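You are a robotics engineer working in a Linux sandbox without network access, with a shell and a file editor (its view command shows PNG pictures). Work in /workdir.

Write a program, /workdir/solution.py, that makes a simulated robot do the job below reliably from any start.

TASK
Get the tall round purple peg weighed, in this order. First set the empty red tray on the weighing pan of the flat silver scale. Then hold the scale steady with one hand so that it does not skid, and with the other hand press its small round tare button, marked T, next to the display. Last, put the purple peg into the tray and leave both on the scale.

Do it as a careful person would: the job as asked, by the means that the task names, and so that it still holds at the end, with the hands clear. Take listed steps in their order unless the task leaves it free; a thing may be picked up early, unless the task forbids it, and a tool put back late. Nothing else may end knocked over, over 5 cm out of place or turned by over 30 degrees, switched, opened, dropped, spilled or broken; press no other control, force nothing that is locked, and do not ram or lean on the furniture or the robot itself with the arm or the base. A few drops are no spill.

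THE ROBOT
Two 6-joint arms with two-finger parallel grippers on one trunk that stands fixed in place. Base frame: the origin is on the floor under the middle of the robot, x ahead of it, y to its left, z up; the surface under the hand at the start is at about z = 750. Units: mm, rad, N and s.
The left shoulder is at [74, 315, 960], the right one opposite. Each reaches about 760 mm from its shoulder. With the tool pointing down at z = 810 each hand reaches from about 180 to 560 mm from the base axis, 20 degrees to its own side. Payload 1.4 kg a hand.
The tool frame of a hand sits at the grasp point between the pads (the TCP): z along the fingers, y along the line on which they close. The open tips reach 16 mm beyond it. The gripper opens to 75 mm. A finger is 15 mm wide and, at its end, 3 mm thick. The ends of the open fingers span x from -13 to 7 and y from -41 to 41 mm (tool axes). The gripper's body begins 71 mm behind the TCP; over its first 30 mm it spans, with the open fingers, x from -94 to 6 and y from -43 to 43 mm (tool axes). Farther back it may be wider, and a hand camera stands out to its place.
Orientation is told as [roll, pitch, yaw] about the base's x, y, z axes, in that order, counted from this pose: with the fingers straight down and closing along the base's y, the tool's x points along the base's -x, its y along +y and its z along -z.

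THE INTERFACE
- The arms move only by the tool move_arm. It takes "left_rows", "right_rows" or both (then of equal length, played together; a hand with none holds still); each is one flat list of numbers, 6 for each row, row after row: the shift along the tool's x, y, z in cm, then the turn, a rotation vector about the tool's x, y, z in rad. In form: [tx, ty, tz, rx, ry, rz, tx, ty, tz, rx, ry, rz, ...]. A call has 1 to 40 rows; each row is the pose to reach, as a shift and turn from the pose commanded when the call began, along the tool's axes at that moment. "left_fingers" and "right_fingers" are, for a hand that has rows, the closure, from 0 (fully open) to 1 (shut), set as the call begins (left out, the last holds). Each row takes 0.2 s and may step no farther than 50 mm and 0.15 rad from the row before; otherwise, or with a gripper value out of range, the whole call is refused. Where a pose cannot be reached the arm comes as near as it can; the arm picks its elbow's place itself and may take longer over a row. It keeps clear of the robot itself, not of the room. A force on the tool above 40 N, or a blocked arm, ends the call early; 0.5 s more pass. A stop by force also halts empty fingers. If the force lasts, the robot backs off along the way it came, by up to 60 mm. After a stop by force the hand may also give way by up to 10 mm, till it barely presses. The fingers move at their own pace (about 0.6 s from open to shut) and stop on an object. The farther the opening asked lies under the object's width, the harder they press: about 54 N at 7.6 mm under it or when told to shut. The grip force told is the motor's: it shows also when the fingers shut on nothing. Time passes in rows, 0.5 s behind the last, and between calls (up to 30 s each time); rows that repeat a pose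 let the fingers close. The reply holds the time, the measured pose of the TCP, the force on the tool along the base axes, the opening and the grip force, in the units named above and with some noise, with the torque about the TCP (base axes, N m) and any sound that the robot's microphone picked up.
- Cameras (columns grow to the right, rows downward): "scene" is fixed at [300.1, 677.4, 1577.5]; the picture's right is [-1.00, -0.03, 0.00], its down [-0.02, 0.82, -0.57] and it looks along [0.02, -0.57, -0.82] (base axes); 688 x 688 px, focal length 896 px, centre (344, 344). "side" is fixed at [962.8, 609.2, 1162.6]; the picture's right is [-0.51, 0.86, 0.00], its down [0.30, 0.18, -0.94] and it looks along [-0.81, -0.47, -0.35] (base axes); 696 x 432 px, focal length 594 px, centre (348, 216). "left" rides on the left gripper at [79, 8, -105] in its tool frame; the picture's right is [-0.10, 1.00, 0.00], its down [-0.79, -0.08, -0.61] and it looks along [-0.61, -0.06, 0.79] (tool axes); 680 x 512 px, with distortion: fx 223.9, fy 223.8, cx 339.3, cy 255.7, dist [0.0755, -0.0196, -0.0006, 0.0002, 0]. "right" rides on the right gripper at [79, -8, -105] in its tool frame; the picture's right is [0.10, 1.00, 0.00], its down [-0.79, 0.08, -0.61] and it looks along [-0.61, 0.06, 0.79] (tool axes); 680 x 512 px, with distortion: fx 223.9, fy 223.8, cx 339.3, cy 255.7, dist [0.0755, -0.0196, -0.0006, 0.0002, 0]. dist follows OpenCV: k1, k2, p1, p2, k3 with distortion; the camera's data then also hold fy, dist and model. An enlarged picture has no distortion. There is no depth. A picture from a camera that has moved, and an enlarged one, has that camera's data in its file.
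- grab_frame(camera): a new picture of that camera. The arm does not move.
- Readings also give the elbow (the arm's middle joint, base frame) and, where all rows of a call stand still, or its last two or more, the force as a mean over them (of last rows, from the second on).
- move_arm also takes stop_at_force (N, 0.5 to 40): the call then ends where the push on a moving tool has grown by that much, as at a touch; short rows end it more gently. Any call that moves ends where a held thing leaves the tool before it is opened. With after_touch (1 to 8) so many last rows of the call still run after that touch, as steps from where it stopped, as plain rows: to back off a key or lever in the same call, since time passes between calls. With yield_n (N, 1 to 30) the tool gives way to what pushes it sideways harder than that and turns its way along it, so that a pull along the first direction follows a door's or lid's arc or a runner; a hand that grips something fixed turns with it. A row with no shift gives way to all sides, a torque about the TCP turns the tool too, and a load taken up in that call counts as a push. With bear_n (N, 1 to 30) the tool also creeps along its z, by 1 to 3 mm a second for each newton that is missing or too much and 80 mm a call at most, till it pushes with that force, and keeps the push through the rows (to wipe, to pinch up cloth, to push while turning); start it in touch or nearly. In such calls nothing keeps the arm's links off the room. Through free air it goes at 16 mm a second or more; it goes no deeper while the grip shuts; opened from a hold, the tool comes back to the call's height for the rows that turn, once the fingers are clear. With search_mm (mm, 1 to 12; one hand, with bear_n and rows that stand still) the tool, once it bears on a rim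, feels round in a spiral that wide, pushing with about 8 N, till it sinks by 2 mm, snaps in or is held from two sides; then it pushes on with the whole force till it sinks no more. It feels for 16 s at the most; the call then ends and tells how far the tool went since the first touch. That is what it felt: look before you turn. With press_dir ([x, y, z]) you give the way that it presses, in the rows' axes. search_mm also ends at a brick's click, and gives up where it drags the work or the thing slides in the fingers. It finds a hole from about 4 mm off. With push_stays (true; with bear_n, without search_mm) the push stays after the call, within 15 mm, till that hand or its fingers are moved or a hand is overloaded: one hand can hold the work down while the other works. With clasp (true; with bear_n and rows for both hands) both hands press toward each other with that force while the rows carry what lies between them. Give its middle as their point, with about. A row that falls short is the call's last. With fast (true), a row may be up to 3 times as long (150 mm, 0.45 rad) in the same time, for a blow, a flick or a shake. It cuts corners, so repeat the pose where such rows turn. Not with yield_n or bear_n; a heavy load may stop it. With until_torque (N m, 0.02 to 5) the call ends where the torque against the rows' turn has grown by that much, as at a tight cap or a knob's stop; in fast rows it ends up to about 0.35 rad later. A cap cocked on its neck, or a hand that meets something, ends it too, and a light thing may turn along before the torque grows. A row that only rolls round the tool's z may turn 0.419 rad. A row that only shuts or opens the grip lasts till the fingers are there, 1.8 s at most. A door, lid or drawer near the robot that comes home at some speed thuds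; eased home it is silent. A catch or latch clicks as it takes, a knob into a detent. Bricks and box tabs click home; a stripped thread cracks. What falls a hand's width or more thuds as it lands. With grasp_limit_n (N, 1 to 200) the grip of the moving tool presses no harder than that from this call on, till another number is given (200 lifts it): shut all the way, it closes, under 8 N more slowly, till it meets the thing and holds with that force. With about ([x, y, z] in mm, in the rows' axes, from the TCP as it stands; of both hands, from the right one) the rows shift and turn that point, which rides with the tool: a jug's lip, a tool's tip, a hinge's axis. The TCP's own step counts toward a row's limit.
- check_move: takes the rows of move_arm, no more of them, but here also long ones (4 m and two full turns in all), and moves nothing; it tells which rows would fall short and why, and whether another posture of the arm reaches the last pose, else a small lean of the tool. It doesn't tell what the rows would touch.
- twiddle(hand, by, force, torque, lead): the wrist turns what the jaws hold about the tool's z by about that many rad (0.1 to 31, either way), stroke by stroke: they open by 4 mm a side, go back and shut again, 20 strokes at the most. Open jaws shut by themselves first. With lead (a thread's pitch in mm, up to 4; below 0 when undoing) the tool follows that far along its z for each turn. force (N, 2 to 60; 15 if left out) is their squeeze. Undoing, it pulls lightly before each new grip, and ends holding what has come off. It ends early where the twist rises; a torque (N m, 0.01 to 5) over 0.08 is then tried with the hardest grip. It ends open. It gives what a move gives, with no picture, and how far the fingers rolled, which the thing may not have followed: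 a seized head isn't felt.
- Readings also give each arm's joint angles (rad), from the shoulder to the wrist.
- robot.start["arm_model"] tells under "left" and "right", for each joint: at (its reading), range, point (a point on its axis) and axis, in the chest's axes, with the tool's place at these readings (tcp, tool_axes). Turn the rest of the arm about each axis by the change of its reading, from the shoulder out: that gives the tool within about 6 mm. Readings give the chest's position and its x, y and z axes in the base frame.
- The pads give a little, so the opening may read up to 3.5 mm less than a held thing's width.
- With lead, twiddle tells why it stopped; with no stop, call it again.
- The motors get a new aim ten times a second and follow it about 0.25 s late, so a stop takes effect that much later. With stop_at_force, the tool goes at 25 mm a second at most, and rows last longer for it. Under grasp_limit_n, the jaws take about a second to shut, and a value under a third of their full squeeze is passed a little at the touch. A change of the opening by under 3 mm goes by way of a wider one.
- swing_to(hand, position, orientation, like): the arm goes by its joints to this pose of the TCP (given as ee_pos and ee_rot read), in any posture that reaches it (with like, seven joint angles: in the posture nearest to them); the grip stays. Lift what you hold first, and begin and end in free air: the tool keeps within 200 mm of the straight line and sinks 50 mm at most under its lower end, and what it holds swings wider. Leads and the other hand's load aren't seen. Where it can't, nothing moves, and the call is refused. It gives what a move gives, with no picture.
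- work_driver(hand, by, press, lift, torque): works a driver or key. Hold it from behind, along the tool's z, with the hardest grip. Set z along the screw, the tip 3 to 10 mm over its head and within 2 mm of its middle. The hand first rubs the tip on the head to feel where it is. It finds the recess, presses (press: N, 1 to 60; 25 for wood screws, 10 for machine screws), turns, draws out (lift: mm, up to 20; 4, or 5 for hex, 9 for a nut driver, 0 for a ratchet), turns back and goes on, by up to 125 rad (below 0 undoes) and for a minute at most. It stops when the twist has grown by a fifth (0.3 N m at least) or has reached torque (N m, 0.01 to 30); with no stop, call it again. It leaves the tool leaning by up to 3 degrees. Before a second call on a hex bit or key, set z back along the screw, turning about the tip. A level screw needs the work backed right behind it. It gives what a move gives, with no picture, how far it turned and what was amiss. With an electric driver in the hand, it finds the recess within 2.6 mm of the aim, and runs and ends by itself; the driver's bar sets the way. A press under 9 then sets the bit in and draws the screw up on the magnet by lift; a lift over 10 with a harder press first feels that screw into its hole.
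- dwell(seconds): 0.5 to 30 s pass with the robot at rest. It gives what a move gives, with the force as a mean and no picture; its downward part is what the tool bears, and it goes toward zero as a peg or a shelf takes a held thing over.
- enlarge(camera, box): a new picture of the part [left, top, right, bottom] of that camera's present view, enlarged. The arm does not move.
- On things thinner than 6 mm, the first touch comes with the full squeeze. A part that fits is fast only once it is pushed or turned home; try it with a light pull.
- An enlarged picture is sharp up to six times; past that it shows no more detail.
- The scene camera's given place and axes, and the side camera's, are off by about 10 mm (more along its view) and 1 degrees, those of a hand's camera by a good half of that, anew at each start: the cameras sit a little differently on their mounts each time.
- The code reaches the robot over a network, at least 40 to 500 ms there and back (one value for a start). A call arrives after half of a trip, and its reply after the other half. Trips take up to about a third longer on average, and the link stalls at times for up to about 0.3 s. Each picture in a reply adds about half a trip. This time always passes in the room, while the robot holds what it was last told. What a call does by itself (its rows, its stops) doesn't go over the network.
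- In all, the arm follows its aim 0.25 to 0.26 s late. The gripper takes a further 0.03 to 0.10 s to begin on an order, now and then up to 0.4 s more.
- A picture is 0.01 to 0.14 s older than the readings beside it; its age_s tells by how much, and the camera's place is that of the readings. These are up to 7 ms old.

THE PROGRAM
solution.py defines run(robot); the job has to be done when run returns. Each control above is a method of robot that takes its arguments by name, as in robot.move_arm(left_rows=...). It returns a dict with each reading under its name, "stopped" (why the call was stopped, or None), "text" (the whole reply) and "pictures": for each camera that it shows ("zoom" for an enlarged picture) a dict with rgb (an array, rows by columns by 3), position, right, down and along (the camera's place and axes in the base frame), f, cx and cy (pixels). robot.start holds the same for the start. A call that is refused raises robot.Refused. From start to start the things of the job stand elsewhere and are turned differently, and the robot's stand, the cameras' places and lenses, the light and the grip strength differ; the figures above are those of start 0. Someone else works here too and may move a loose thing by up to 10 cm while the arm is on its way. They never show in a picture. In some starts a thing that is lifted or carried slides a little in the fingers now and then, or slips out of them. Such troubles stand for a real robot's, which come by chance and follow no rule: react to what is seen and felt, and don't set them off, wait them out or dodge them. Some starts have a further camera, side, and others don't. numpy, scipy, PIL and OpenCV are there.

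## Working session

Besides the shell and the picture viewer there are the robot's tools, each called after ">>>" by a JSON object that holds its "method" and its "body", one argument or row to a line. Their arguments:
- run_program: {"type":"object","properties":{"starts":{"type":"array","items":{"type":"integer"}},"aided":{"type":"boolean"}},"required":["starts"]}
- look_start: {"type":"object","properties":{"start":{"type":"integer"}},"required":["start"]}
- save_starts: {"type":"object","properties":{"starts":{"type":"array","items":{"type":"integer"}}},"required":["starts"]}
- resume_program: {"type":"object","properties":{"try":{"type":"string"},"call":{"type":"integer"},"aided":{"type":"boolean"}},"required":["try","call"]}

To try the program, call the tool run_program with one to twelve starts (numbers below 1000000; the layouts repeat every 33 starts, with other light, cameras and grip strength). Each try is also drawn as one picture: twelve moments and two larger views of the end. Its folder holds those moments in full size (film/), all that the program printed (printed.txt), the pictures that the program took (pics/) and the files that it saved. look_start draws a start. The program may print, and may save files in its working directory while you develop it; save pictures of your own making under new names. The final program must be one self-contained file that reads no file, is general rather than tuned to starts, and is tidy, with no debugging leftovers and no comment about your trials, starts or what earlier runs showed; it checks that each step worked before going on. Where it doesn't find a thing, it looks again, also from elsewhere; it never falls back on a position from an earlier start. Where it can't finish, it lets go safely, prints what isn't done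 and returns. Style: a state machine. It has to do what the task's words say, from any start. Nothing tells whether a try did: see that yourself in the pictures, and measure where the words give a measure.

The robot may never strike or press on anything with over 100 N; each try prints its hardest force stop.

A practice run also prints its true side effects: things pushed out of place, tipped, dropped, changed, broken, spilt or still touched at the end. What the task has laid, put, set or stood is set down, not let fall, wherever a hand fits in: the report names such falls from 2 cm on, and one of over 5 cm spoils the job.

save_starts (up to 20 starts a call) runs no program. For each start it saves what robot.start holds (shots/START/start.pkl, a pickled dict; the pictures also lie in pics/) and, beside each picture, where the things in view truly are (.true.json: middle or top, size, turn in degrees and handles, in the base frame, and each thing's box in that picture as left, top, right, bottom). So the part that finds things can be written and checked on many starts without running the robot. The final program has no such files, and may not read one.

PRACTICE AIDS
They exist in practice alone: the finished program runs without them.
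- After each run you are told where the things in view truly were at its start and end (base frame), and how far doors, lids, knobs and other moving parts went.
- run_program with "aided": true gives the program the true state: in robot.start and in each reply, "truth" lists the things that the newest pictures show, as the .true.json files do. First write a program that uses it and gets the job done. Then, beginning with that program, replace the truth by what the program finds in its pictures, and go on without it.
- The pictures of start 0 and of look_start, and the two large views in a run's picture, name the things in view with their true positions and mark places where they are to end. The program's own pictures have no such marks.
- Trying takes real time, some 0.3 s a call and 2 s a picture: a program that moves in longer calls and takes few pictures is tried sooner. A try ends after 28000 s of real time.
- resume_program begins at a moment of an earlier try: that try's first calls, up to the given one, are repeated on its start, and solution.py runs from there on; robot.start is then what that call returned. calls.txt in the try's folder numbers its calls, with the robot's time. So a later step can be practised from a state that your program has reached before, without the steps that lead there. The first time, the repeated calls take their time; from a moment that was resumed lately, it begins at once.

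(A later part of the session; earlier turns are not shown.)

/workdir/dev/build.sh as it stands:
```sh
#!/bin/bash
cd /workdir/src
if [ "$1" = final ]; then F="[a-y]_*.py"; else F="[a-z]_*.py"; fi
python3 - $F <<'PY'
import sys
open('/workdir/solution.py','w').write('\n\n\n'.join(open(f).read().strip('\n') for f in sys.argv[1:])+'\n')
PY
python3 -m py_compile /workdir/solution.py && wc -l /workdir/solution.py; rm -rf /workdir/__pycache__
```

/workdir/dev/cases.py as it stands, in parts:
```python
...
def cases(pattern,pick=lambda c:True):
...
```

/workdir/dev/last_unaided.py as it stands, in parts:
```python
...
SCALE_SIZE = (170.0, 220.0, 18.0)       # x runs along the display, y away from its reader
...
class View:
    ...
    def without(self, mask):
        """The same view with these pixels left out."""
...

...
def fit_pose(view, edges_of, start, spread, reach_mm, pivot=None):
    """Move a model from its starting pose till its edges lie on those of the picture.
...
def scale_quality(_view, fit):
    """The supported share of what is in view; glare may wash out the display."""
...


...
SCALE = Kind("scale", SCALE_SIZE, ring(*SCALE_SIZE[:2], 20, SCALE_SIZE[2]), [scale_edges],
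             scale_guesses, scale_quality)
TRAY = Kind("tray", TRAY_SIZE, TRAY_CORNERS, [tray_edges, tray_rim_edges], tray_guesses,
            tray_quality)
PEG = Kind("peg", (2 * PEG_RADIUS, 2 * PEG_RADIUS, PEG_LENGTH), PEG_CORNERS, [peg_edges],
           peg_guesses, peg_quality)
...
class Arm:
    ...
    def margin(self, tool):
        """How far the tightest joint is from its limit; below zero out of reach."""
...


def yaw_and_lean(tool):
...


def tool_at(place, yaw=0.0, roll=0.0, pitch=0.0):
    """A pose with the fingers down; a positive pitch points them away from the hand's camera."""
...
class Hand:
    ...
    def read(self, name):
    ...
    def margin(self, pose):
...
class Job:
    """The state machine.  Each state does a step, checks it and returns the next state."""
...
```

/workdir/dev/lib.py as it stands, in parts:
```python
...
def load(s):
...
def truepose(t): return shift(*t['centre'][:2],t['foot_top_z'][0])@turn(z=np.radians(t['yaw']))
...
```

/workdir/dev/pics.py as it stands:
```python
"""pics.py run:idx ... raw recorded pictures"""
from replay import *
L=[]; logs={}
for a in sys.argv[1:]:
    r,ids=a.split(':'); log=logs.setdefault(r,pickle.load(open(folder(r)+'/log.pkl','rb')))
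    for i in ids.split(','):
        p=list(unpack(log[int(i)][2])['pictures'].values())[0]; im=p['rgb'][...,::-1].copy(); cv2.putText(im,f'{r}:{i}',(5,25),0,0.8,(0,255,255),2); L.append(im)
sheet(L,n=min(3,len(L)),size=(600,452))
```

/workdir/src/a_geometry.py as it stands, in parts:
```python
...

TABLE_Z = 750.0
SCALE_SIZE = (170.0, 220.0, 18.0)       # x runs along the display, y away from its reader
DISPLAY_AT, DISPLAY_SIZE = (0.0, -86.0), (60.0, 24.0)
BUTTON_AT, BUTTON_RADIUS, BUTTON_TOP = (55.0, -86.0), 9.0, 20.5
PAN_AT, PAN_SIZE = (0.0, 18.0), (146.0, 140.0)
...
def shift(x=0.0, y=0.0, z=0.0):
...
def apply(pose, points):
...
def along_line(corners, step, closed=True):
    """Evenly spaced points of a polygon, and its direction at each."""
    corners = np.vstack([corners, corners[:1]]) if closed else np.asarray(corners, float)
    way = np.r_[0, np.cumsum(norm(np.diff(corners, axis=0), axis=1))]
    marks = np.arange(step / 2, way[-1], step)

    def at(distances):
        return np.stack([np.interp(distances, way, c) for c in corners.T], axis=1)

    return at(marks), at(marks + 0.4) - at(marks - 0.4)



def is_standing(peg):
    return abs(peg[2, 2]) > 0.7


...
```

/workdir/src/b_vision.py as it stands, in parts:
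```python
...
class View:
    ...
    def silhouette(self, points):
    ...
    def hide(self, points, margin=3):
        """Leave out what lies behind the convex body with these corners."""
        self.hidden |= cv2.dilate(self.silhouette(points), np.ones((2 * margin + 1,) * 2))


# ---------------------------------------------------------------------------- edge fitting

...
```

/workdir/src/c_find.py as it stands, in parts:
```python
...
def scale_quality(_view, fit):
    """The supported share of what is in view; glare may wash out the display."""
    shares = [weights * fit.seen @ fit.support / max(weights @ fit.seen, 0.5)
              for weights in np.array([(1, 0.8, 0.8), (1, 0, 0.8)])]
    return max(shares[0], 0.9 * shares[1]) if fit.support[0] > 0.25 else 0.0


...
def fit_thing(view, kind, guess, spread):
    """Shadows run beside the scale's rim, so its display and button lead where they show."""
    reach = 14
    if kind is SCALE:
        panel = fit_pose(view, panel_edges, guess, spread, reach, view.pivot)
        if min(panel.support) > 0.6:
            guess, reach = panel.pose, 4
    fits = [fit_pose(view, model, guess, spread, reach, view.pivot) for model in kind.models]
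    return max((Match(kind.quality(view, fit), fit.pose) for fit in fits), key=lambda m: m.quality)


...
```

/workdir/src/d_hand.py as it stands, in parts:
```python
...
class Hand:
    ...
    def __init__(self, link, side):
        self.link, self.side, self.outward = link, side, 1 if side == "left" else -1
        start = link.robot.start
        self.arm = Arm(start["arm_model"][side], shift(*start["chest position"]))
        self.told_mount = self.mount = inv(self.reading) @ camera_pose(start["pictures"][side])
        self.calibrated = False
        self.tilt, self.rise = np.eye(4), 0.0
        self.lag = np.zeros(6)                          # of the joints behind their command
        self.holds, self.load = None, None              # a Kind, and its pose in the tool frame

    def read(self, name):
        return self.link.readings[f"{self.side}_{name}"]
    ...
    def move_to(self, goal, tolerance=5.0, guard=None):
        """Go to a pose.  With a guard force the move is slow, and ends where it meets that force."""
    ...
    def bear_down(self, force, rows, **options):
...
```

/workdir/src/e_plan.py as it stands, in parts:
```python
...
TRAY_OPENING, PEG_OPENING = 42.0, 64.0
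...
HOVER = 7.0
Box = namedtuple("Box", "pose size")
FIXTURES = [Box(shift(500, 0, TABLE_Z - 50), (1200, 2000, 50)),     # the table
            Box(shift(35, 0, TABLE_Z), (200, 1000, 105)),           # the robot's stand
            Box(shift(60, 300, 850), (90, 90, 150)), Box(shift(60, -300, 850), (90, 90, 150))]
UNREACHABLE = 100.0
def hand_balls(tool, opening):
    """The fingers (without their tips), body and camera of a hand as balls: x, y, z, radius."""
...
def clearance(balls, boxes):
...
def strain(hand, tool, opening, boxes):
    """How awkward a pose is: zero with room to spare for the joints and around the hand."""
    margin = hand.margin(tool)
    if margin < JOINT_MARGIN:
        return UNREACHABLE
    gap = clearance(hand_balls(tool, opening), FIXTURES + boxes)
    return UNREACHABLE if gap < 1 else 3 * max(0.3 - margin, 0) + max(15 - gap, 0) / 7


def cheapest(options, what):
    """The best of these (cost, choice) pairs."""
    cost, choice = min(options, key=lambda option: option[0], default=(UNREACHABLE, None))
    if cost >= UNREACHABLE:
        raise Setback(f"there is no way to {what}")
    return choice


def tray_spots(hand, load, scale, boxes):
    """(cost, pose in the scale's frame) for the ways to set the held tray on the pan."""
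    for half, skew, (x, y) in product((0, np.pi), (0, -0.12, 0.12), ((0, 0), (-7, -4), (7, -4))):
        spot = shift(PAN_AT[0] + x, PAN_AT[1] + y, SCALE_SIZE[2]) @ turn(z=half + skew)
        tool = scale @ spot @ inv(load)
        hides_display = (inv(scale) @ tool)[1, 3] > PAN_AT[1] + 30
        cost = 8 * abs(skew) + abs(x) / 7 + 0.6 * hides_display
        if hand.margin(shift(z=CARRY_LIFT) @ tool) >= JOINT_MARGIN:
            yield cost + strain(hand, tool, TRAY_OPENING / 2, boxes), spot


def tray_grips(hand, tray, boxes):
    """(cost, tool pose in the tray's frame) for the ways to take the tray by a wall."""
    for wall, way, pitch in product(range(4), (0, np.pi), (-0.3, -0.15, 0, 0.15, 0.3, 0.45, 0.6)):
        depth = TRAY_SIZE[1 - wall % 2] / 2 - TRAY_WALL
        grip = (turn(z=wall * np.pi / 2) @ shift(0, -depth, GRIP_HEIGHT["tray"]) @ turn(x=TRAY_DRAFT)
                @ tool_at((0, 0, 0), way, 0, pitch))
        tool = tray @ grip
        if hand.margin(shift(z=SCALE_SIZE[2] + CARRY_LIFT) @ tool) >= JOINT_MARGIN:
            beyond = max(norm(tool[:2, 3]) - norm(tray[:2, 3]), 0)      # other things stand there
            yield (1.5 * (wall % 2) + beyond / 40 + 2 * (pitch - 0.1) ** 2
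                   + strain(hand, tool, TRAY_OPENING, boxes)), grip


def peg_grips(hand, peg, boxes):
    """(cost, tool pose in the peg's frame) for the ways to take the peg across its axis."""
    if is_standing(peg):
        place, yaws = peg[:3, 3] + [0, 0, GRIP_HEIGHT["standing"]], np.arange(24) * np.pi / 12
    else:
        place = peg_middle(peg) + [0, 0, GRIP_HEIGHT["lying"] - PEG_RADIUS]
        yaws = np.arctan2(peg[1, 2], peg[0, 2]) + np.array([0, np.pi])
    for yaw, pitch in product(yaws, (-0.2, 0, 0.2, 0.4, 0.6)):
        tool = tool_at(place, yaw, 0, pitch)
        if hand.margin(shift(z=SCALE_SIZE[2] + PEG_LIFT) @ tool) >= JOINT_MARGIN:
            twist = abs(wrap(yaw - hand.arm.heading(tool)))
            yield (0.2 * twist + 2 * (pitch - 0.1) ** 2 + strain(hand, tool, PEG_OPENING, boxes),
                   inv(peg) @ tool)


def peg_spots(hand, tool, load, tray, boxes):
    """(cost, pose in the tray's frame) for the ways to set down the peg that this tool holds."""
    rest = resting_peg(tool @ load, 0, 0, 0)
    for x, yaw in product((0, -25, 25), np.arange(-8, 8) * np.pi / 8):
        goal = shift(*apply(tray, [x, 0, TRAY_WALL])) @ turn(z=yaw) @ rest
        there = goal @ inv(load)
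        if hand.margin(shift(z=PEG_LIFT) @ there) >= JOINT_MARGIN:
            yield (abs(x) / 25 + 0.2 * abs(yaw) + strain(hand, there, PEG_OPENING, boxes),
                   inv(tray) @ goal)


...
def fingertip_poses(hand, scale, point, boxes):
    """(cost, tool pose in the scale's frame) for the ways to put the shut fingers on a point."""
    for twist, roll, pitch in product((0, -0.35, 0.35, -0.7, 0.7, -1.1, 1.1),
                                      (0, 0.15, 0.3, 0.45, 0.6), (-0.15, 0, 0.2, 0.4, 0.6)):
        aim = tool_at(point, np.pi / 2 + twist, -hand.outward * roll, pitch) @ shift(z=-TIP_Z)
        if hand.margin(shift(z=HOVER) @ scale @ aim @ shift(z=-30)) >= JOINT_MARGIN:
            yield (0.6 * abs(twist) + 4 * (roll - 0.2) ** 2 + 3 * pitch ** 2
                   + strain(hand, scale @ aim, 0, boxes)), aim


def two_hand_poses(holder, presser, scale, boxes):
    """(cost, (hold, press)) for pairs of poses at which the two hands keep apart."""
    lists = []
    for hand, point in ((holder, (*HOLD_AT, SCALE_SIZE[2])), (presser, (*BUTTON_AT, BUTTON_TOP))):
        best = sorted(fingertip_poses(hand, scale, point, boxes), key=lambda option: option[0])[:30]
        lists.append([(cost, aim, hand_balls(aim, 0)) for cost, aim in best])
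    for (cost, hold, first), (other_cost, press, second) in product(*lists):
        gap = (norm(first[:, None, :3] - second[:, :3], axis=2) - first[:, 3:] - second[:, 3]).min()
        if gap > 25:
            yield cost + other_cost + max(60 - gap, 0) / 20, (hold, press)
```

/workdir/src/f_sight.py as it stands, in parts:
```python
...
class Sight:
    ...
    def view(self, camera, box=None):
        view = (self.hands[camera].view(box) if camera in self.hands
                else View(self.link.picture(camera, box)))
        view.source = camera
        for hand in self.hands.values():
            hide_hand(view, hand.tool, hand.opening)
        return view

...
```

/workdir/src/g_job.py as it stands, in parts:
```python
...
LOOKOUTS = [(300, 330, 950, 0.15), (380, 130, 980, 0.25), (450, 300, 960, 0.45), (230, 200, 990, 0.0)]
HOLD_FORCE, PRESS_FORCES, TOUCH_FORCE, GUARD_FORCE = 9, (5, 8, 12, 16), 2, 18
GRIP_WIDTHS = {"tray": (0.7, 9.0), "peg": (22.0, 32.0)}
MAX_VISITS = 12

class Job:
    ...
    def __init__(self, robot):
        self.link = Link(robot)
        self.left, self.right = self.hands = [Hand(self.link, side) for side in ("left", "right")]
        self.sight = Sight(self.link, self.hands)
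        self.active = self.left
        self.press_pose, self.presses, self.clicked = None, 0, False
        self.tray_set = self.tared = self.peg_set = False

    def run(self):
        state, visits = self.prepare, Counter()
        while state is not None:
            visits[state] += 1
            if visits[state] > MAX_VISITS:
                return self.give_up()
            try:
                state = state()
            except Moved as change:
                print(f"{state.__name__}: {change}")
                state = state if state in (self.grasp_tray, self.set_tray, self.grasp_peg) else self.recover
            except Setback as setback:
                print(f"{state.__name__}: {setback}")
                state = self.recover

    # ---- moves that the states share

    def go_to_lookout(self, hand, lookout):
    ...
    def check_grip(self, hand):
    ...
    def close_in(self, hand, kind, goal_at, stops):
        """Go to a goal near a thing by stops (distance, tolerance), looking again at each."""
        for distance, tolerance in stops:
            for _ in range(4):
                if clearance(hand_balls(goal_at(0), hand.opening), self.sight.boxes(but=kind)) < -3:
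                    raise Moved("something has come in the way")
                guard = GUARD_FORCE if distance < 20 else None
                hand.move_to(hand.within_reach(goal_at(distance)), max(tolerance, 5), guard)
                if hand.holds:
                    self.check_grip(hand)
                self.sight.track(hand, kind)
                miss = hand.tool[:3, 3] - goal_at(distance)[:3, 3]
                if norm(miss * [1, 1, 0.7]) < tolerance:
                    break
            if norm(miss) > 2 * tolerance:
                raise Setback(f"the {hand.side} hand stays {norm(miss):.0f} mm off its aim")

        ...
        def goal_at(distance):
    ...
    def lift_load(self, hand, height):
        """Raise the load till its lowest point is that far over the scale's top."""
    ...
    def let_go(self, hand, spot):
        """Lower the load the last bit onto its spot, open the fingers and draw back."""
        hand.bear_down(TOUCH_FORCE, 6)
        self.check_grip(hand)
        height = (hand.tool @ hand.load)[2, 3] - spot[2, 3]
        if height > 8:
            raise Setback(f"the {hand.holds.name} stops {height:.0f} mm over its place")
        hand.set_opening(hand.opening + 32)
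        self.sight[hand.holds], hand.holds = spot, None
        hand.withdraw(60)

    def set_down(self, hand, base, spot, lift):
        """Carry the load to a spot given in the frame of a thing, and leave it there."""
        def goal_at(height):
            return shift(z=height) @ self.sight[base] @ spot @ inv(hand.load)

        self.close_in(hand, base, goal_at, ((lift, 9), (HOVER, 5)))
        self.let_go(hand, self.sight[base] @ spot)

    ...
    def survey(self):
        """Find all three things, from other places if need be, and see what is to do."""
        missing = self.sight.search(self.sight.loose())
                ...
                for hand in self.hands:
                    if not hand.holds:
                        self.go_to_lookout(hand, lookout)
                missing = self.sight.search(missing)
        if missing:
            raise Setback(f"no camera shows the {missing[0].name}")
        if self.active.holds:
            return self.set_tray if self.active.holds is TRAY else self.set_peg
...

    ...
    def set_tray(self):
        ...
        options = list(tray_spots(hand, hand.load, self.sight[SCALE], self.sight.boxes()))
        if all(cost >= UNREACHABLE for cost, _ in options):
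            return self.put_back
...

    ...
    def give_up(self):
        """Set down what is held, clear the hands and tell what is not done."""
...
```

```bash
cd /workdir/src; python3 - <<'E'
def sub(f,*pairs):
    s=open(f).read()
    for a,b in zip(pairs[::2],pairs[1::2]):
        assert a in s,(f,a)
        s=s.replace(a,b)
    open(f,'w').write(s)
sub('a_geometry.py','TABLE_Z = 750.0\n','TABLE_Z = 750.0\nSTAND_FRONT, STAND_TOP = 168.0, 850.0   # the edge of the robot\'s own stand, over the table\n',
 'at(marks - 0.4)\n\n\n\n','at(marks - 0.4)\n\n\n')
sub('b_vision.py','''        """Leave out what lies behind the convex body with these corners."""
        self.hidden |= cv2.dilate(self.silhouette(points), np.ones((2 * margin + 1,) * 2))
''','''        """Leave out what lies behind the convex body with these corners."""
        points = points[(points - self.camera[:3, 3]) @ self.camera[:3, 2] > 5]
        if len(points):
            self.hidden |= cv2.dilate(self.silhouette(points), np.ones((2 * margin + 1,) * 2))
''')
s=open('b_vision.py').read()
s=s.rstrip('\n')+'''


def hide_stand(view):
    if view.camera[0, 3] < STAND_FRONT:
        view.hide(np.array(list(product(STAND_FRONT - np.arange(0, 300, 30), range(-480, 481, 20),
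                                        [STAND_TOP]))))
'''
open('b_vision.py','w').write(s)
sub('f_sight.py','''        view.source = camera
''','''        view.source = camera
        hide_stand(view)
''')
sub('e_plan.py','''            Box(shift(35, 0, TABLE_Z), (200, 1000, 105)),           # the robot's stand
''','''            Box(shift(0, 0, TABLE_Z), (2 * STAND_FRONT + 10, 1000, STAND_TOP + 8 - TABLE_Z)),
''','''def cheapest(options, what):''','''def blindness(hand, tool, point):
    """How nearly the robot's stand hides a point from the hand's camera as it comes in."""
    eyes = apply(tool, hand.mount[:3, 3] - [[0, 0, 0], [0, 0, 80]])
    slope = (np.maximum(STAND_FRONT - eyes[:, 0], 0) / np.maximum(eyes[:, 2] - STAND_TOP, 1)).max()
    room = point[0] - STAND_FRONT - slope * (STAND_TOP - point[2])
    return UNREACHABLE if room < 0 else max(35 - room, 0) / 10


def cheapest(options, what):''',
'''(-0.2, 0, 0.2, 0.4, 0.6)):
        tool = tool_at(place, yaw, 0, pitch)''','''np.arange(-4, 5) * 0.15):
        tool = tool_at(place, yaw, 0, pitch)''',
'''            yield (0.2 * twist + 2 * (pitch - 0.1) ** 2 + strain(hand, tool, PEG_OPENING, boxes),
                   inv(peg) @ tool)''','''            yield (0.2 * twist + 2 * (pitch - 0.1) ** 2 + strain(hand, tool, PEG_OPENING, boxes)
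                   + blindness(hand, tool, place - [0, 0, 25])), inv(peg) @ tool''',
'''                   + strain(hand, tool, TRAY_OPENING, boxes)), grip''','''                   + strain(hand, tool, TRAY_OPENING, boxes) + blindness(hand, tool, tray[:3, 3])), grip''',
'''            yield cost + strain(hand, tool, TRAY_OPENING / 2, boxes), spot''','''            yield (cost + strain(hand, tool, TRAY_OPENING / 2, boxes)
                   + min(blindness(hand, tool, button_of(scale)), 3)), spot''',
'''            yield (abs(x) / 25 + 0.2 * abs(yaw) + strain(hand, there, PEG_OPENING, boxes),
                   inv(tray) @ goal)''','''            yield (abs(x) / 25 + 0.2 * abs(yaw) + strain(hand, there, PEG_OPENING, boxes)
                   + blindness(hand, there, tray[:3, 3] - [50, 0, 0])), inv(tray) @ goal''',
'(0, 0.15, 0.3, 0.45, 0.6), (-0.15, 0, 0.2, 0.4, 0.6)):','(0, 0.15, 0.3, 0.45, 0.6), np.arange(-4, 5) * 0.15):',
'''                   + strain(hand, scale @ aim, 0, boxes)), aim''','''                   + strain(hand, scale @ aim, 0, boxes)
                   + blindness(hand, scale @ aim, button_of(scale))), aim''')
sub('a_geometry.py','def is_standing(peg):','''def button_of(scale):
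    return apply(scale, [*BUTTON_AT, BUTTON_TOP])


def is_standing(peg):''')
E
cd ../dev; cat > t25.py <<'E'
from lib import *
import time
class R:
    class Refused(Exception): pass
def desc(h,t):
    y,l=yaw_and_lean(t); return f'{h.side[0]} y{y:.1f} r{l[0]:.2f} p{-l[1]:.2f} m{h.margin(t):.2f} g{clearance(hand_balls(t,0),FIXTURES[1:2]):.0f}'
def setup(s):
    d,th=load(s); r=R(); r.start=d; J=Job(r)
    for k,n in((SCALE,'bench scale'),(TRAY,'sorting tray'),(PEG,'thick peg')): J.sight[k]=truepose(th[n])
    return J
if __name__=='__main__':
  for s in eval(sys.argv[1]):
    J=setup(s); S=J.sight; dx=shift(float(sys.argv[2]))
    for k in(SCALE,PEG): S[k]=dx@S[k]
    S[TRAY]=S[SCALE]@shift(*PAN_AT,18); t0=time.time()
    o=sorted(two_hand_poses(J.left,J.right,S[SCALE],S.boxes(but=SCALE)),key=lambda o:o[0])
    a=f'{o[0][0]:.1f} {desc(J.left,S[SCALE]@o[0][1][0])} ; {desc(J.right,S[SCALE]@o[0][1][1])}' if o else 'NONE'
    peg,tray,boxes=S[PEG],S[TRAY],S.boxes(but=PEG); op=[]
    for hand in J.hands:
        for cost,grip in sorted(peg_grips(hand,peg,boxes),key=lambda o:o[0])[:40]:
            on=min((c for c,_ in peg_spots(hand,peg@grip,inv(grip),tray,boxes[:1])),default=20); op.append((cost+min(on,20)+(hand is J.left),cost,hand,peg@grip))
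    b=min(op,key=lambda o:o[0])
    print(s,f'b{button_of(S[SCALE])[0]:.0f}',a,f'| p{peg[0,3]:.0f} {b[0]:.1f} {b[1]:.1f}',desc(*b[2:]),f'{time.time()-t0:.1f}s')
E
python3 t25.py "range(33)" -8
```

```text
0 b307 0.1 l y-0.2 r-0.30 p-0.00 m1.00 g56 ; r y-0.2 r0.30 p0.00 m1.08 g27 | p239 0.3 0.3 r y-1.0 r0.00 p-0.00 m0.47 g30 0.9s
1 b363 0.1 l y0.8 r-0.30 p-0.00 m0.46 g15 ; r y0.8 r0.30 p0.00 m0.66 g128 | p333 0.0 0.0 r y0.3 r-0.00 p0.15 m0.83 g44 0.9s
2 b428 0.1 l y0.5 r-0.30 p-0.00 m1.09 g84 ; r y0.5 r0.30 p0.00 m0.49 g167 | p374 0.4 0.3 r y0.5 r-0.00 p0.45 m0.74 g58 0.6s
3 b451 0.1 l y0.8 r-0.30 p-0.00 m0.63 g83 ; r y0.8 r0.30 p0.15 m0.56 g199 | p247 0.9 0.4 r y0.3 r0.00 p-0.30 m0.62 g58 0.9s
4 b309 0.1 l y0.2 r-0.30 p-0.00 m0.76 g16 ; r y0.2 r0.30 p0.00 m1.01 g38 | p260 0.2 0.2 r y1.3 r0.00 p0.30 m0.58 g35 1.2s
5 b240 0.3 l y-0.2 r-0.15 p0.00 m0.79 g15 ; r y-0.5 r0.30 p-0.15 m0.70 g25 | p245 0.0 0.0 r y0.5 r0.00 p0.15 m0.55 g18 1.3s
6 b364 0.1 l y-0.0 r-0.30 p0.00 m0.98 g84 ; r y-0.0 r0.30 p-0.00 m0.97 g79 | p433 0.3 0.3 r y0.0 r0.00 p0.45 m0.90 g99 0.6s
7 b227 0.6 l y-0.1 r-0.15 p0.00 m0.91 g15 ; r y-0.4 r0.30 p-0.15 m0.60 g25 | p375 0.0 0.0 r y0.3 r-0.00 p0.15 m0.99 g80 1.0s
8 b423 0.1 l y0.4 r-0.30 p-0.00 m1.04 g86 ; r y0.4 r0.30 p0.00 m0.64 g157 | p281 0.2 0.2 r y1.0 r0.00 p0.30 m0.70 g27 0.8s
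9 b381 0.1 l y0.2 r-0.30 p-0.00 m1.06 g64 ; r y0.2 r0.30 p0.00 m0.81 g106 | p350 0.3 0.3 r y0.5 r-0.00 p0.45 m0.82 g34 1.1s
10 b414 0.1 l y0.7 r-0.30 p-0.00 m0.68 g54 ; r y0.7 r0.30 p0.00 m0.51 g171 | p414 0.1 0.1 r y0.3 r0.00 p0.30 m1.02 g98 0.7s
11 b367 0.1 l y-0.2 r-0.30 p0.00 m0.84 g108 ; r y-0.2 r0.30 p-0.00 m1.07 g77 | p261 0.1 0.0 r y0.5 r-0.00 p0.15 m0.66 g18 1.0s
12 b316 0.3 l y0.7 r-0.15 p-0.00 m0.37 g15 ; r y0.7 r0.45 p0.00 m0.73 g88 | p353 0.0 0.0 r y0.3 r-0.00 p0.15 m0.91 g61 0.9s
13 b282 0.3 l y0.5 r-0.15 p0.00 m0.47 g15 ; r y0.5 r0.45 p-0.00 m0.95 g36 | p359 0.2 0.2 r y0.5 r-0.00 p0.45 m0.78 g43 1.1s
14 b297 0.1 l y-0.3 r-0.30 p0.00 m0.93 g66 ; r y-0.3 r0.30 p-0.00 m0.92 g20 | p268 0.2 0.2 r y1.0 r0.00 p0.30 m0.48 g16 0.9s
15 b320 0.1 l y-0.1 r-0.30 p-0.00 m1.05 g51 ; r y-0.1 r0.30 p0.00 m1.10 g38 | p484 0.0 0.0 r y0.3 r-0.00 p0.15 m0.78 g184 0.8s
16 b259 0.3 l y-0.1 r-0.15 p0.00 m0.74 g16 ; r y-0.4 r0.30 p-0.15 m0.74 g25 | p352 0.1 0.1 r y0.5 r0.00 p0.30 m0.89 g51 1.1s
17 b336 0.3 l y0.6 r-0.15 p-0.00 m0.71 g17 ; r y0.6 r0.45 p0.00 m0.72 g99 | p214 0.6 0.1 r y0.5 r-0.00 p-0.15 m0.70 g30 1.1s
18 b252 0.3 l y-0.2 r-0.15 p0.00 m0.93 g17 ; r y-0.5 r0.30 p-0.15 m0.76 g25 | p186 3.9 3.7 r y-0.0 r0.00 p-0.60 m0.57 g8 1.4s
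19 b276 0.3 l y0.4 r-0.15 p-0.00 m0.70 g17 ; r y0.0 r0.30 p-0.00 m1.13 g15 | p206 0.6 0.4 r y0.3 r0.00 p-0.30 m0.76 g27 1.1s
20 b190 6.5 l y-0.1 r-0.45 p-0.14 m0.75 g15 ; r y0.7 r0.45 p-0.00 m0.92 g6 | p300 0.0 0.0 r y0.3 r-0.00 p0.15 m0.67 g23 1.0s
21 b210 2.2 l y-0.2 r-0.30 p-0.15 m0.84 g23 ; r y-0.9 r0.00 p-0.15 m0.32 g10 | p301 0.0 0.0 r y0.5 r-0.00 p0.15 m0.74 g29 1.1s
22 b213 1.3 l y-0.2 r-0.15 p-0.00 m0.80 g15 ; r y-0.9 r0.15 p-0.30 m0.37 g11 | p370 0.0 0.0 r y0.5 r0.00 p0.15 m0.99 g85 1.1s
23 b396 0.1 l y0.7 r-0.30 p0.00 m0.61 g37 ; r y0.7 r0.30 p-0.00 m0.53 g158 | p345 0.1 0.1 r y0.3 r-0.00 p0.30 m0.71 g33 0.7s
24 b300 0.1 l y0.1 r-0.30 p0.00 m0.93 g18 ; r y0.1 r0.30 p-0.00 m0.99 g29 | p420 0.0 0.0 r y0.5 r-0.00 p0.15 m0.87 g132 1.0s
25 b320 0.1 l y-0.2 r-0.30 p-0.00 m0.97 g67 ; r y-0.2 r0.30 p0.00 m1.02 g37 | p267 0.0 0.0 r y0.5 r-0.00 p0.15 m0.71 g18 1.4s
26 b373 0.1 l y-0.2 r-0.30 p-0.00 m0.59 g126 ; r y-0.2 r0.30 p0.00 m1.06 g82 | p282 0.0 0.0 r y-0.0 r0.00 p0.15 m0.58 g18 0.9s
27 b264 0.3 l y0.3 r-0.30 p-0.15 m0.80 g24 ; r y0.0 r0.15 p-0.00 m0.96 g18 | p297 0.0 0.0 r y0.5 r0.00 p0.15 m0.78 g27 1.4s
28 b199 3.5 l y0.6 r-0.32 p-0.58 m0.62 g22 ; r y0.7 r0.30 p-0.00 m0.83 g14 | p296 0.0 0.0 r y0.5 r0.00 p0.15 m0.74 g26 1.2s
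29 b475 0.1 l y0.3 r-0.30 p-0.00 m0.65 g150 ; r y0.3 r0.30 p0.00 m0.51 g200 | p250 2.4 0.3 r y0.3 r-0.00 p-0.30 m0.72 g59 0.6s
30 b328 0.1 l y-0.3 r-0.30 p0.00 m0.79 g95 ; r y-0.3 r0.30 p-0.00 m0.87 g42 | p337 0.0 0.0 r y0.0 r-0.00 p0.15 m0.81 g44 0.8s
31 b340 0.3 l y0.6 r-0.15 p-0.00 m0.55 g18 ; r y0.6 r0.45 p0.00 m0.73 g99 | p407 0.0 0.0 r y-0.0 r-0.00 p0.15 m0.97 g106 0.9s
32 b307 0.3 l y0.3 r-0.15 p-0.00 m0.82 g16 ; r y0.3 r0.45 p0.00 m1.05 g46 | p238 0.1 0.1 r y0.8 r0.00 p0.15 m0.47 g18 1.0s
```

```bash
cd /workdir/dev; python3 replay.py 010_start20 > /tmp/o.txt; grep -m1 -B7 -A14 'does not see the scale' /tmp/o.txt | cut -c1-140; python3 pics.py 008_start2:27 010_start8:43 2>/dev/null
```

```text
      pic27 left scale q0.71 [295 -25 755] yaw-113 lean0.00
      pic27 left peg q0.86 [ 699 -636  789] yaw-48 lean1.58
 28 42s l n3 d[ -9  -6 -11]  -> [269 -15 821] F[ 2 -4 -2] w2.1 
      pic29 left tray q1.00 [312 -33 796] yaw-113 lean0.00 LOAD [ 4.9 43.8 27.1]
      pic29 left scale q0.72 [294 -26 751] yaw-113 lean0.03
 30 46s l n3 d[ 8 -9 26] {'stop_at_force': 18} -> [268 -13 801] F[-1 -1  0] w2.1 
      pic31 left tray q1.00 [311 -30 775] yaw-113 lean0.00 LOAD [ 5.  43.9 27.2]
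set_tray: the left hand does not see the scale
== recover tilt [[-1.7, 3.8, -4.8], [0.0, 0.0, 0.0]]
== survey tilt [[-1.7, 3.8, -4.8], [0.0, 0.0, 0.0]]
      pic33 right peg q1.00 [ 291 -246  744] yaw4 lean0.07
      pic34 scene peg q1.00 [ 314 -267  744] yaw-1 lean0.02
      pic35 side peg q1.00 [ 277 -294  746] yaw5 lean0.01
      pic37 right peg q1.00 [ 291 -245  743] yaw-4 lean0.08
      pic38 scene peg q1.00 [ 314 -267  744] yaw-1 lean0.02
      pic39 side peg q1.00 [ 277 -296  746] yaw7 lean0.00
 40 56s r n9 d[-79 202 -19]  -> [ 378 -131  981] F[-4 -3 -2] w75.0 
      pic42 right peg q1.00 [ 303 -268  753] yaw0 lean0.07
      pic43 scene peg q1.00 [ 316 -265  747] yaw-4 lean0.02
      pic44 side peg q1.00 [ 276 -297  746] yaw7 lean0.01
 45 62s r n8 d[ -62 -172   42]  -> [ 448 -302  962] F[-2  1  1] w75.0 
      pic46 left scale q0.78 [296 -23 749] yaw-113 lean0.03
```

```bash
cd /workdir/dev; python3 pics.py 008_start2:27 009_start8:43 010_start20:31,33,34,35
```

```text
(no output)
```

View /workdir/dev/m.png

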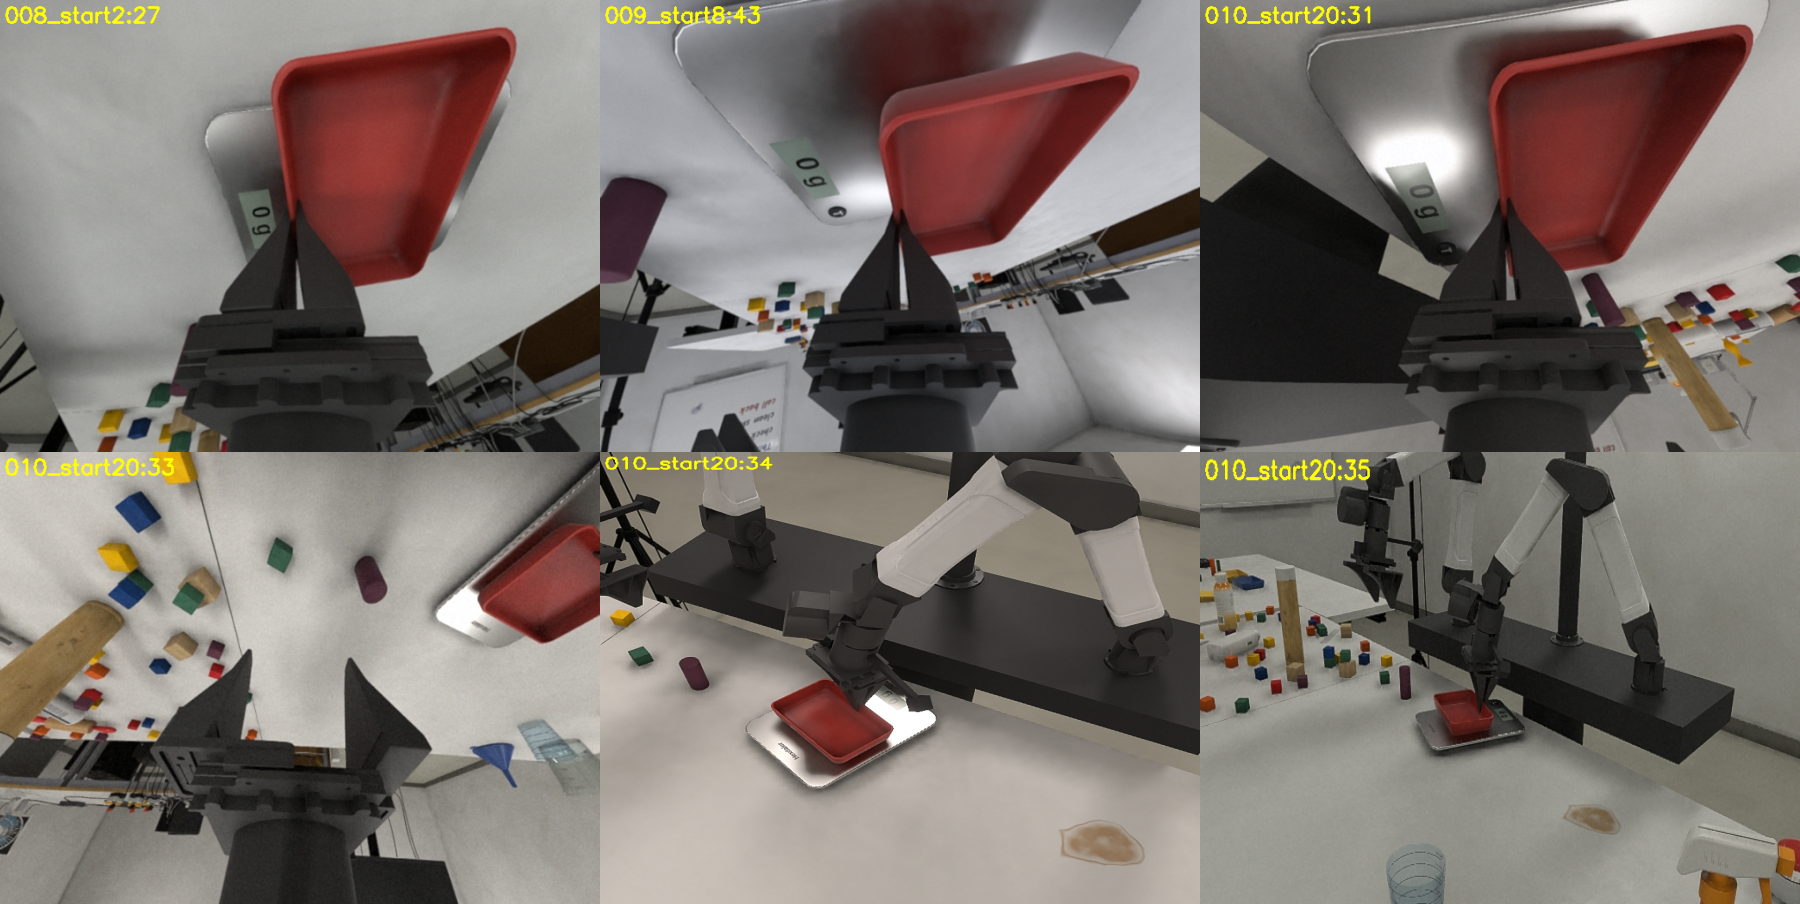

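```bash
cd /workdir/dev; cat > t26.py <<'E'
from cases import *
def fit_scale(view,guess,spread):
    reach=14
    panel=fit_pose(view,panel_edges,guess,spread,reach,view.pivot)
    if min(panel.support)>0.6: guess,reach=panel.pose,4
    return panel,fit_pose(view,scale_edges,guess,spread,reach,view.pivot)
n=0;cnt=Counter()
for c,v,pic in cases('0*',lambda c:c['kind']=='scale' and c['pivot'] is not None and c['state'] not in('survey',) and c['q']<0.8 and c['guesses'] and not (c['state']=='set_peg')):
    key=(c['run'],c['state']); cnt[key]+=1
    if cnt[key]>2: continue
    hide_stand(v); w=v.without(v.is_purple|v.is_red)
    p,f=fit_scale(w,c['guesses'][0],(20,20,10,0.15,0.05))
    print(c['name'][1:].ljust(38),f"q{c['q']:.2f} now {scale_quality(w,f):.2f} panel",np.array(p.support),'sup',np.array(f.support),'seen',np.array(f.seen),'d',(f.pose[:3,3]-c['guesses'][0][:3,3]).round())
E
python3 t26.py 2>&1 | tail -40
```

```text
Traceback (most recent call last):
  File "/workdir/dev/t26.py", line 8, in <module>
    for c,v,pic in cases('0*',lambda c:c['kind']=='scale' and c['pivot'] is not None and c['state'] not in('survey',) and c['q']<0.8 and c['guesses'] and not (c['state']=='set_peg')):
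                   ~~~~~^^^^^^^^^^^^^^^^^^^^^^^^^^^^^^^^^^^^^^^^^^^^^^^^^^^^^^^^^^^^^^^^^^^^^^^^^^^^^^^^^^^^^^^^^^^^^^^^^^^^^^^^^^^^^^^^^^^^^^^^^^^^^^^^^^^^^^^^^^^^^^^^^^^^^^^^^^^^^^
  File "/workdir/dev/cases.py", line 7, in cases
    if not os.path.exists(d+'/cases.pkl'): rp.replay(os.path.basename(d),False)
                                           ~~~~~~~~~^^^^^^^^^^^^^^^^^^^^^^^^^^^
  File "/workdir/dev/replay.py", line 47, in replay
    d=folder(run); log=pickle.load(open(d+'/log.pkl','rb')); R=Fake(log,v); ims={}; cases=[]
                                                               ~~~~^^^^^^^
  File "/workdir/dev/replay.py", line 12, in __init__
    def __init__(s,log,v): s.log=log; s.i=0; s.start=unpack(log[0][2]); s.v=v; s.pic=None
                                                            ~~~~~~^^^
IndexError: tuple index out of range
```

```bash
cd /workdir; mkdir -p old; for r in runs/00[1-6]_*; do mv $r/log.pkl old/$(basename $r).pkl 2>/dev/null; done; cd dev; time python3 t26.py 2>&1 | tail -40
```

```text
07_start0:15 left grasp_tray           q0.00 now 0.00 panel [0. 0.] sup [0. 0. 0.] seen [0. 0. 0.] d [0. 0. 0.]
07_start0:17 left grasp_tray           q0.00 now 0.00 panel [0. 0.] sup [0. 0. 0.] seen [0. 0. 0.] d [0. 0. 0.]
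07_start0:59 right press_tare          q0.00 now 0.90 panel [1. 1.] sup [0.5 1.  1. ] seen [0.39 1.   1.  ] d [ 1. 17. 17.]
07_start0:123 right grasp_peg          q0.00 now 0.00 panel [0. 0.] sup [0. 0. 0.] seen [0. 0. 0.] d [0. 0. 0.]
07_start0:125 right grasp_peg          q0.00 now 0.00 panel [0. 0.] sup [0. 0. 0.] seen [0. 0. 0.] d [0. 0. 0.]
08_start2:27 left set_tray             q0.00 now 0.00 panel [0. 0.] sup [0.12 0.05 0.  ] seen [0.41 0.98 0.  ] d [16. -1.  5.]
10_start20:27 left set_tray            q0.71 now 0.44 panel [0. 0.] sup [0.67 0.52 0.23] seen [0.47 1.   1.  ] d [-10.   7.   4.]
10_start20:29 left set_tray            q0.72 now 0.72 panel [0.88 0.53] sup [0.82 0.84 0.53] seen [0.46 1.   1.  ] d [-0. -1.  1.]
10_start20:122 right press_tare        q0.00 now 0.29 panel [0. 0.] sup [0.33 0.6  0.  ] seen [0.18 0.18 0.  ] d [ 2.  4. -3.]
10_start20:150 right press_tare        q0.00 now 0.58 panel [1. 0.] sup [0.38 1.   0.  ] seen [0.12 0.3  0.  ] d [ 3.  4. -4.]
10_start21:52 right press_tare         q0.00 now 0.00 panel [0. 0.] sup [0. 0. 0.] seen [0. 0. 0.] d [0. 0. 0.]
10_start21:80 right press_tare         q0.00 now 0.22 panel [0.27 0.17] sup [0.65 0.19 0.  ] seen [0.25 0.38 0.57] d [9. 1. 2.]
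10_start22:53 right press_tare         q0.00 now 0.29 panel [0. 0.] sup [0.35 0.48 0.  ] seen [0.2  0.2  0.13] d [ 8.  8. -2.]
10_start22:85 right press_tare         q0.00 now 0.18 panel [0. 0.] sup [0.35 0.18 0.  ] seen [0.18 0.2  0.  ] d [ 6. -1.  3.]
real	1m51.638s
user	1m51.488s
sys	0m2.147s
```

```bash
cd /workdir/src; cat > ../dev/sub.py <<'E'
def sub(f,*pairs):
    f='/workdir/src/'+f; s=open(f).read()
    for a,b in zip(pairs[::2],pairs[1::2]):
        assert a in s,(f,a)
        s=s.replace(a,b)
    open(f,'w').write(s)
E
cd ../dev; python3 - <<'E'
from sub import sub
sub('c_find.py','''    """The supported share of what is in view; glare may wash out the display."""
    shares = [weights * fit.seen @ fit.support / max(weights @ fit.seen, 0.5)
              for weights in np.array([(1, 0.8, 0.8), (1, 0, 0.8)])]
    return max(shares[0], 0.9 * shares[1]) if fit.support[0] > 0.25 else 0.0
''','''    """The supported share of what is in view; reflections may swallow display or button."""
    shares = [weights * fit.seen @ fit.support / max(weights @ fit.seen, 0.5)
              for weights in np.array([(1, 0.8, 0.8), (1, 0, 0.8), (1, 0.8, 0)])]
    return max(shares[0], 0.9 * max(shares)) if fit.support[0] > 0.25 else 0.0
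''','''        if min(panel.support) > 0.6:
            guess, reach = panel.pose, 4
''','''        if panel.support[0] > 0.6:
            guess, reach = panel.pose, 4 if panel.support[1] > 0.6 else 8
''')
sub('d_hand.py','''        self.holds, self.load = None, None              # a Kind, and its pose in the tool frame
''','''        self.holds, self.load = None, None              # a Kind, and its pose in the tool frame
        self.aim, self.failed_aims = None, []           # tool poses
''')
sub('e_plan.py','''    gap = clearance(hand_balls(tool, opening), FIXTURES + boxes)
    return UNREACHABLE if gap < 1 else 3 * max(0.3 - margin, 0) + max(15 - gap, 0) / 7
''','''    gap = clearance(hand_balls(tool, opening), FIXTURES + boxes)
    if gap < 1:
        return UNREACHABLE
    likeness = sum(np.exp(-((aim - tool)[:3] ** 2).sum(axis=0) @ [5, 5, 5, 1e-4]) for aim in hand.failed_aims)
    return 3 * max(0.3 - margin, 0) + max(15 - gap, 0) / 7 + 1.5 * likeness
''','''    """How awkward a pose is: zero with room to spare for the joints and around the hand."""''',
'''    """How awkward a pose is: zero with room for the joints and the hand, and unlike failed ones."""''',
"key=lambda option: option[0])[:30]","key=lambda option: option[0])[:60]")
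sub('g_job.py','''                return self.give_up()
            try:''','''                return self.give_up()
            self.left.aim = self.right.aim = None
            try:''','''                print(f"{state.__name__}: {setback}")
                state = self.recover
''','''                print(f"{state.__name__}: {setback}")
                if self.active.aim is not None:
                    self.active.failed_aims.append(self.active.aim)
                state = self.recover
''','''            for _ in range(4):
                if clearance(hand_balls(goal_at(0), hand.opening)''','''            for _ in range(4):
                hand.aim = goal_at(0)
                if clearance(hand_balls(hand.aim, hand.opening)''',
'''        hand.bear_down(TOUCH_FORCE, 6)
        self.check_grip(hand)
        height = (hand.tool @ hand.load)[2, 3] - spot[2, 3]
        if height > 8:''','''        for force in (TOUCH_FORCE, 2 * TOUCH_FORCE):
            hand.bear_down(force, 6)
            self.check_grip(hand)
            height = (hand.tool @ hand.load)[2, 3] - spot[2, 3]
            if height < 4:
                break
        if height > 9:''',
'''        self.check_grip(hand)
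        self.lift_load(hand, lift)

''','''        self.check_grip(hand)
        self.lifted_at, self.placings = shift(z=SCALE_SIZE[2] + lift) @ hand.tool, 0
        self.lift_load(hand, lift)

''',
'''        self.close_in(hand, base, goal_at, ((lift, 9), (HOVER, 5)))''','''        self.placings += 1
        self.close_in(hand, base, goal_at, ((lift, 9), (HOVER, 5)))''',
'''        self.press_pose, self.presses''','''        self.lifted_at, self.placings = None, 0
        self.press_pose, self.presses''',
'''                    if not hand.holds:
                        self.go_to_lookout(hand, lookout)
''','''                    if not hand.holds:
                        self.go_to_lookout(hand, lookout)
                    elif lookout is LOOKOUTS[1]:
                        hand.move_to(shift(z=self.lifted_at[2, 3] - hand.tool[2, 3]) @ hand.tool, 10)
                        hand.move_to(self.lifted_at, 20)
''',
'''        if all(cost >= UNREACHABLE for cost, _ in options):''','''        if self.placings >= MAX_PLACINGS or all(cost >= UNREACHABLE for cost, _ in options):''',
'MAX_VISITS = 12','MAX_VISITS, MAX_PLACINGS = 12, 4         # to a state; with one grip')
E
./build.sh; cat t10.py | head -30
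```

```text
1446 /workdir/solution.py
from lib import *
ims=[]
for s in range(int(sys.argv[1]),int(sys.argv[2])):
    d,th=load(s); P=truepose(th['bench scale'])
    for c in sys.argv[3].split(','):
        if c not in d['pictures']: continue
        p=d['pictures'][c]; v=View(p)
        if c in('left','right'):
            tool=reading(d,c); M=inv(tool)@camera_pose(p)
            f=fit_pose(View(p,M),open_finger_edges,np.eye(4),(6,6,6,0.01,0.01),14,M[:3,3])
            v=View(p,tool@inv(f.pose)@M); hide_hand(v,tool,75); v.pivot=tool[:3,3]
        G=scale_guesses(v,[750])
        out=[]
        for g in G:
            q,po=refine(v,SCALE,g,0.03)
            out.append((round(norm((g-P)[:2,3])),round(np.degrees(wrap(yaw_of(g)-yaw_of(P)))),float(round(q,2)),round(norm((po-P)[:2,3]))))
        f=fit_pose(v,scale_edges,P,(20,20,20,0.15,0.03),14)
        print(s,c,round(v.pixels_per_mm(P[:3,3]),2),out,np.round(f.support,2),np.round(f.seen,2))
        u=v.project(P[:3,3]); r=int(200*v.pixels_per_mm(P[:3,3]))
        im=base(v,p); im=cv2.copyMakeBorder(im,400,400,400,400,0); x,y=np.clip(u,0,680).astype(int)+400
        im=cv2.resize(im[y-r:y+r,x-r:x+r],(380,380)); cv2.putText(im,f'{s} {c}',(5,20),0,0.7,(0,255,255),2); ims.append(im)
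while len(ims)%5: ims.append(ims[0]*0)
cv2.imwrite('m.png',np.vstack([np.hstack(ims[i:i+5]) for i in range(0,len(ims),5)]))
```

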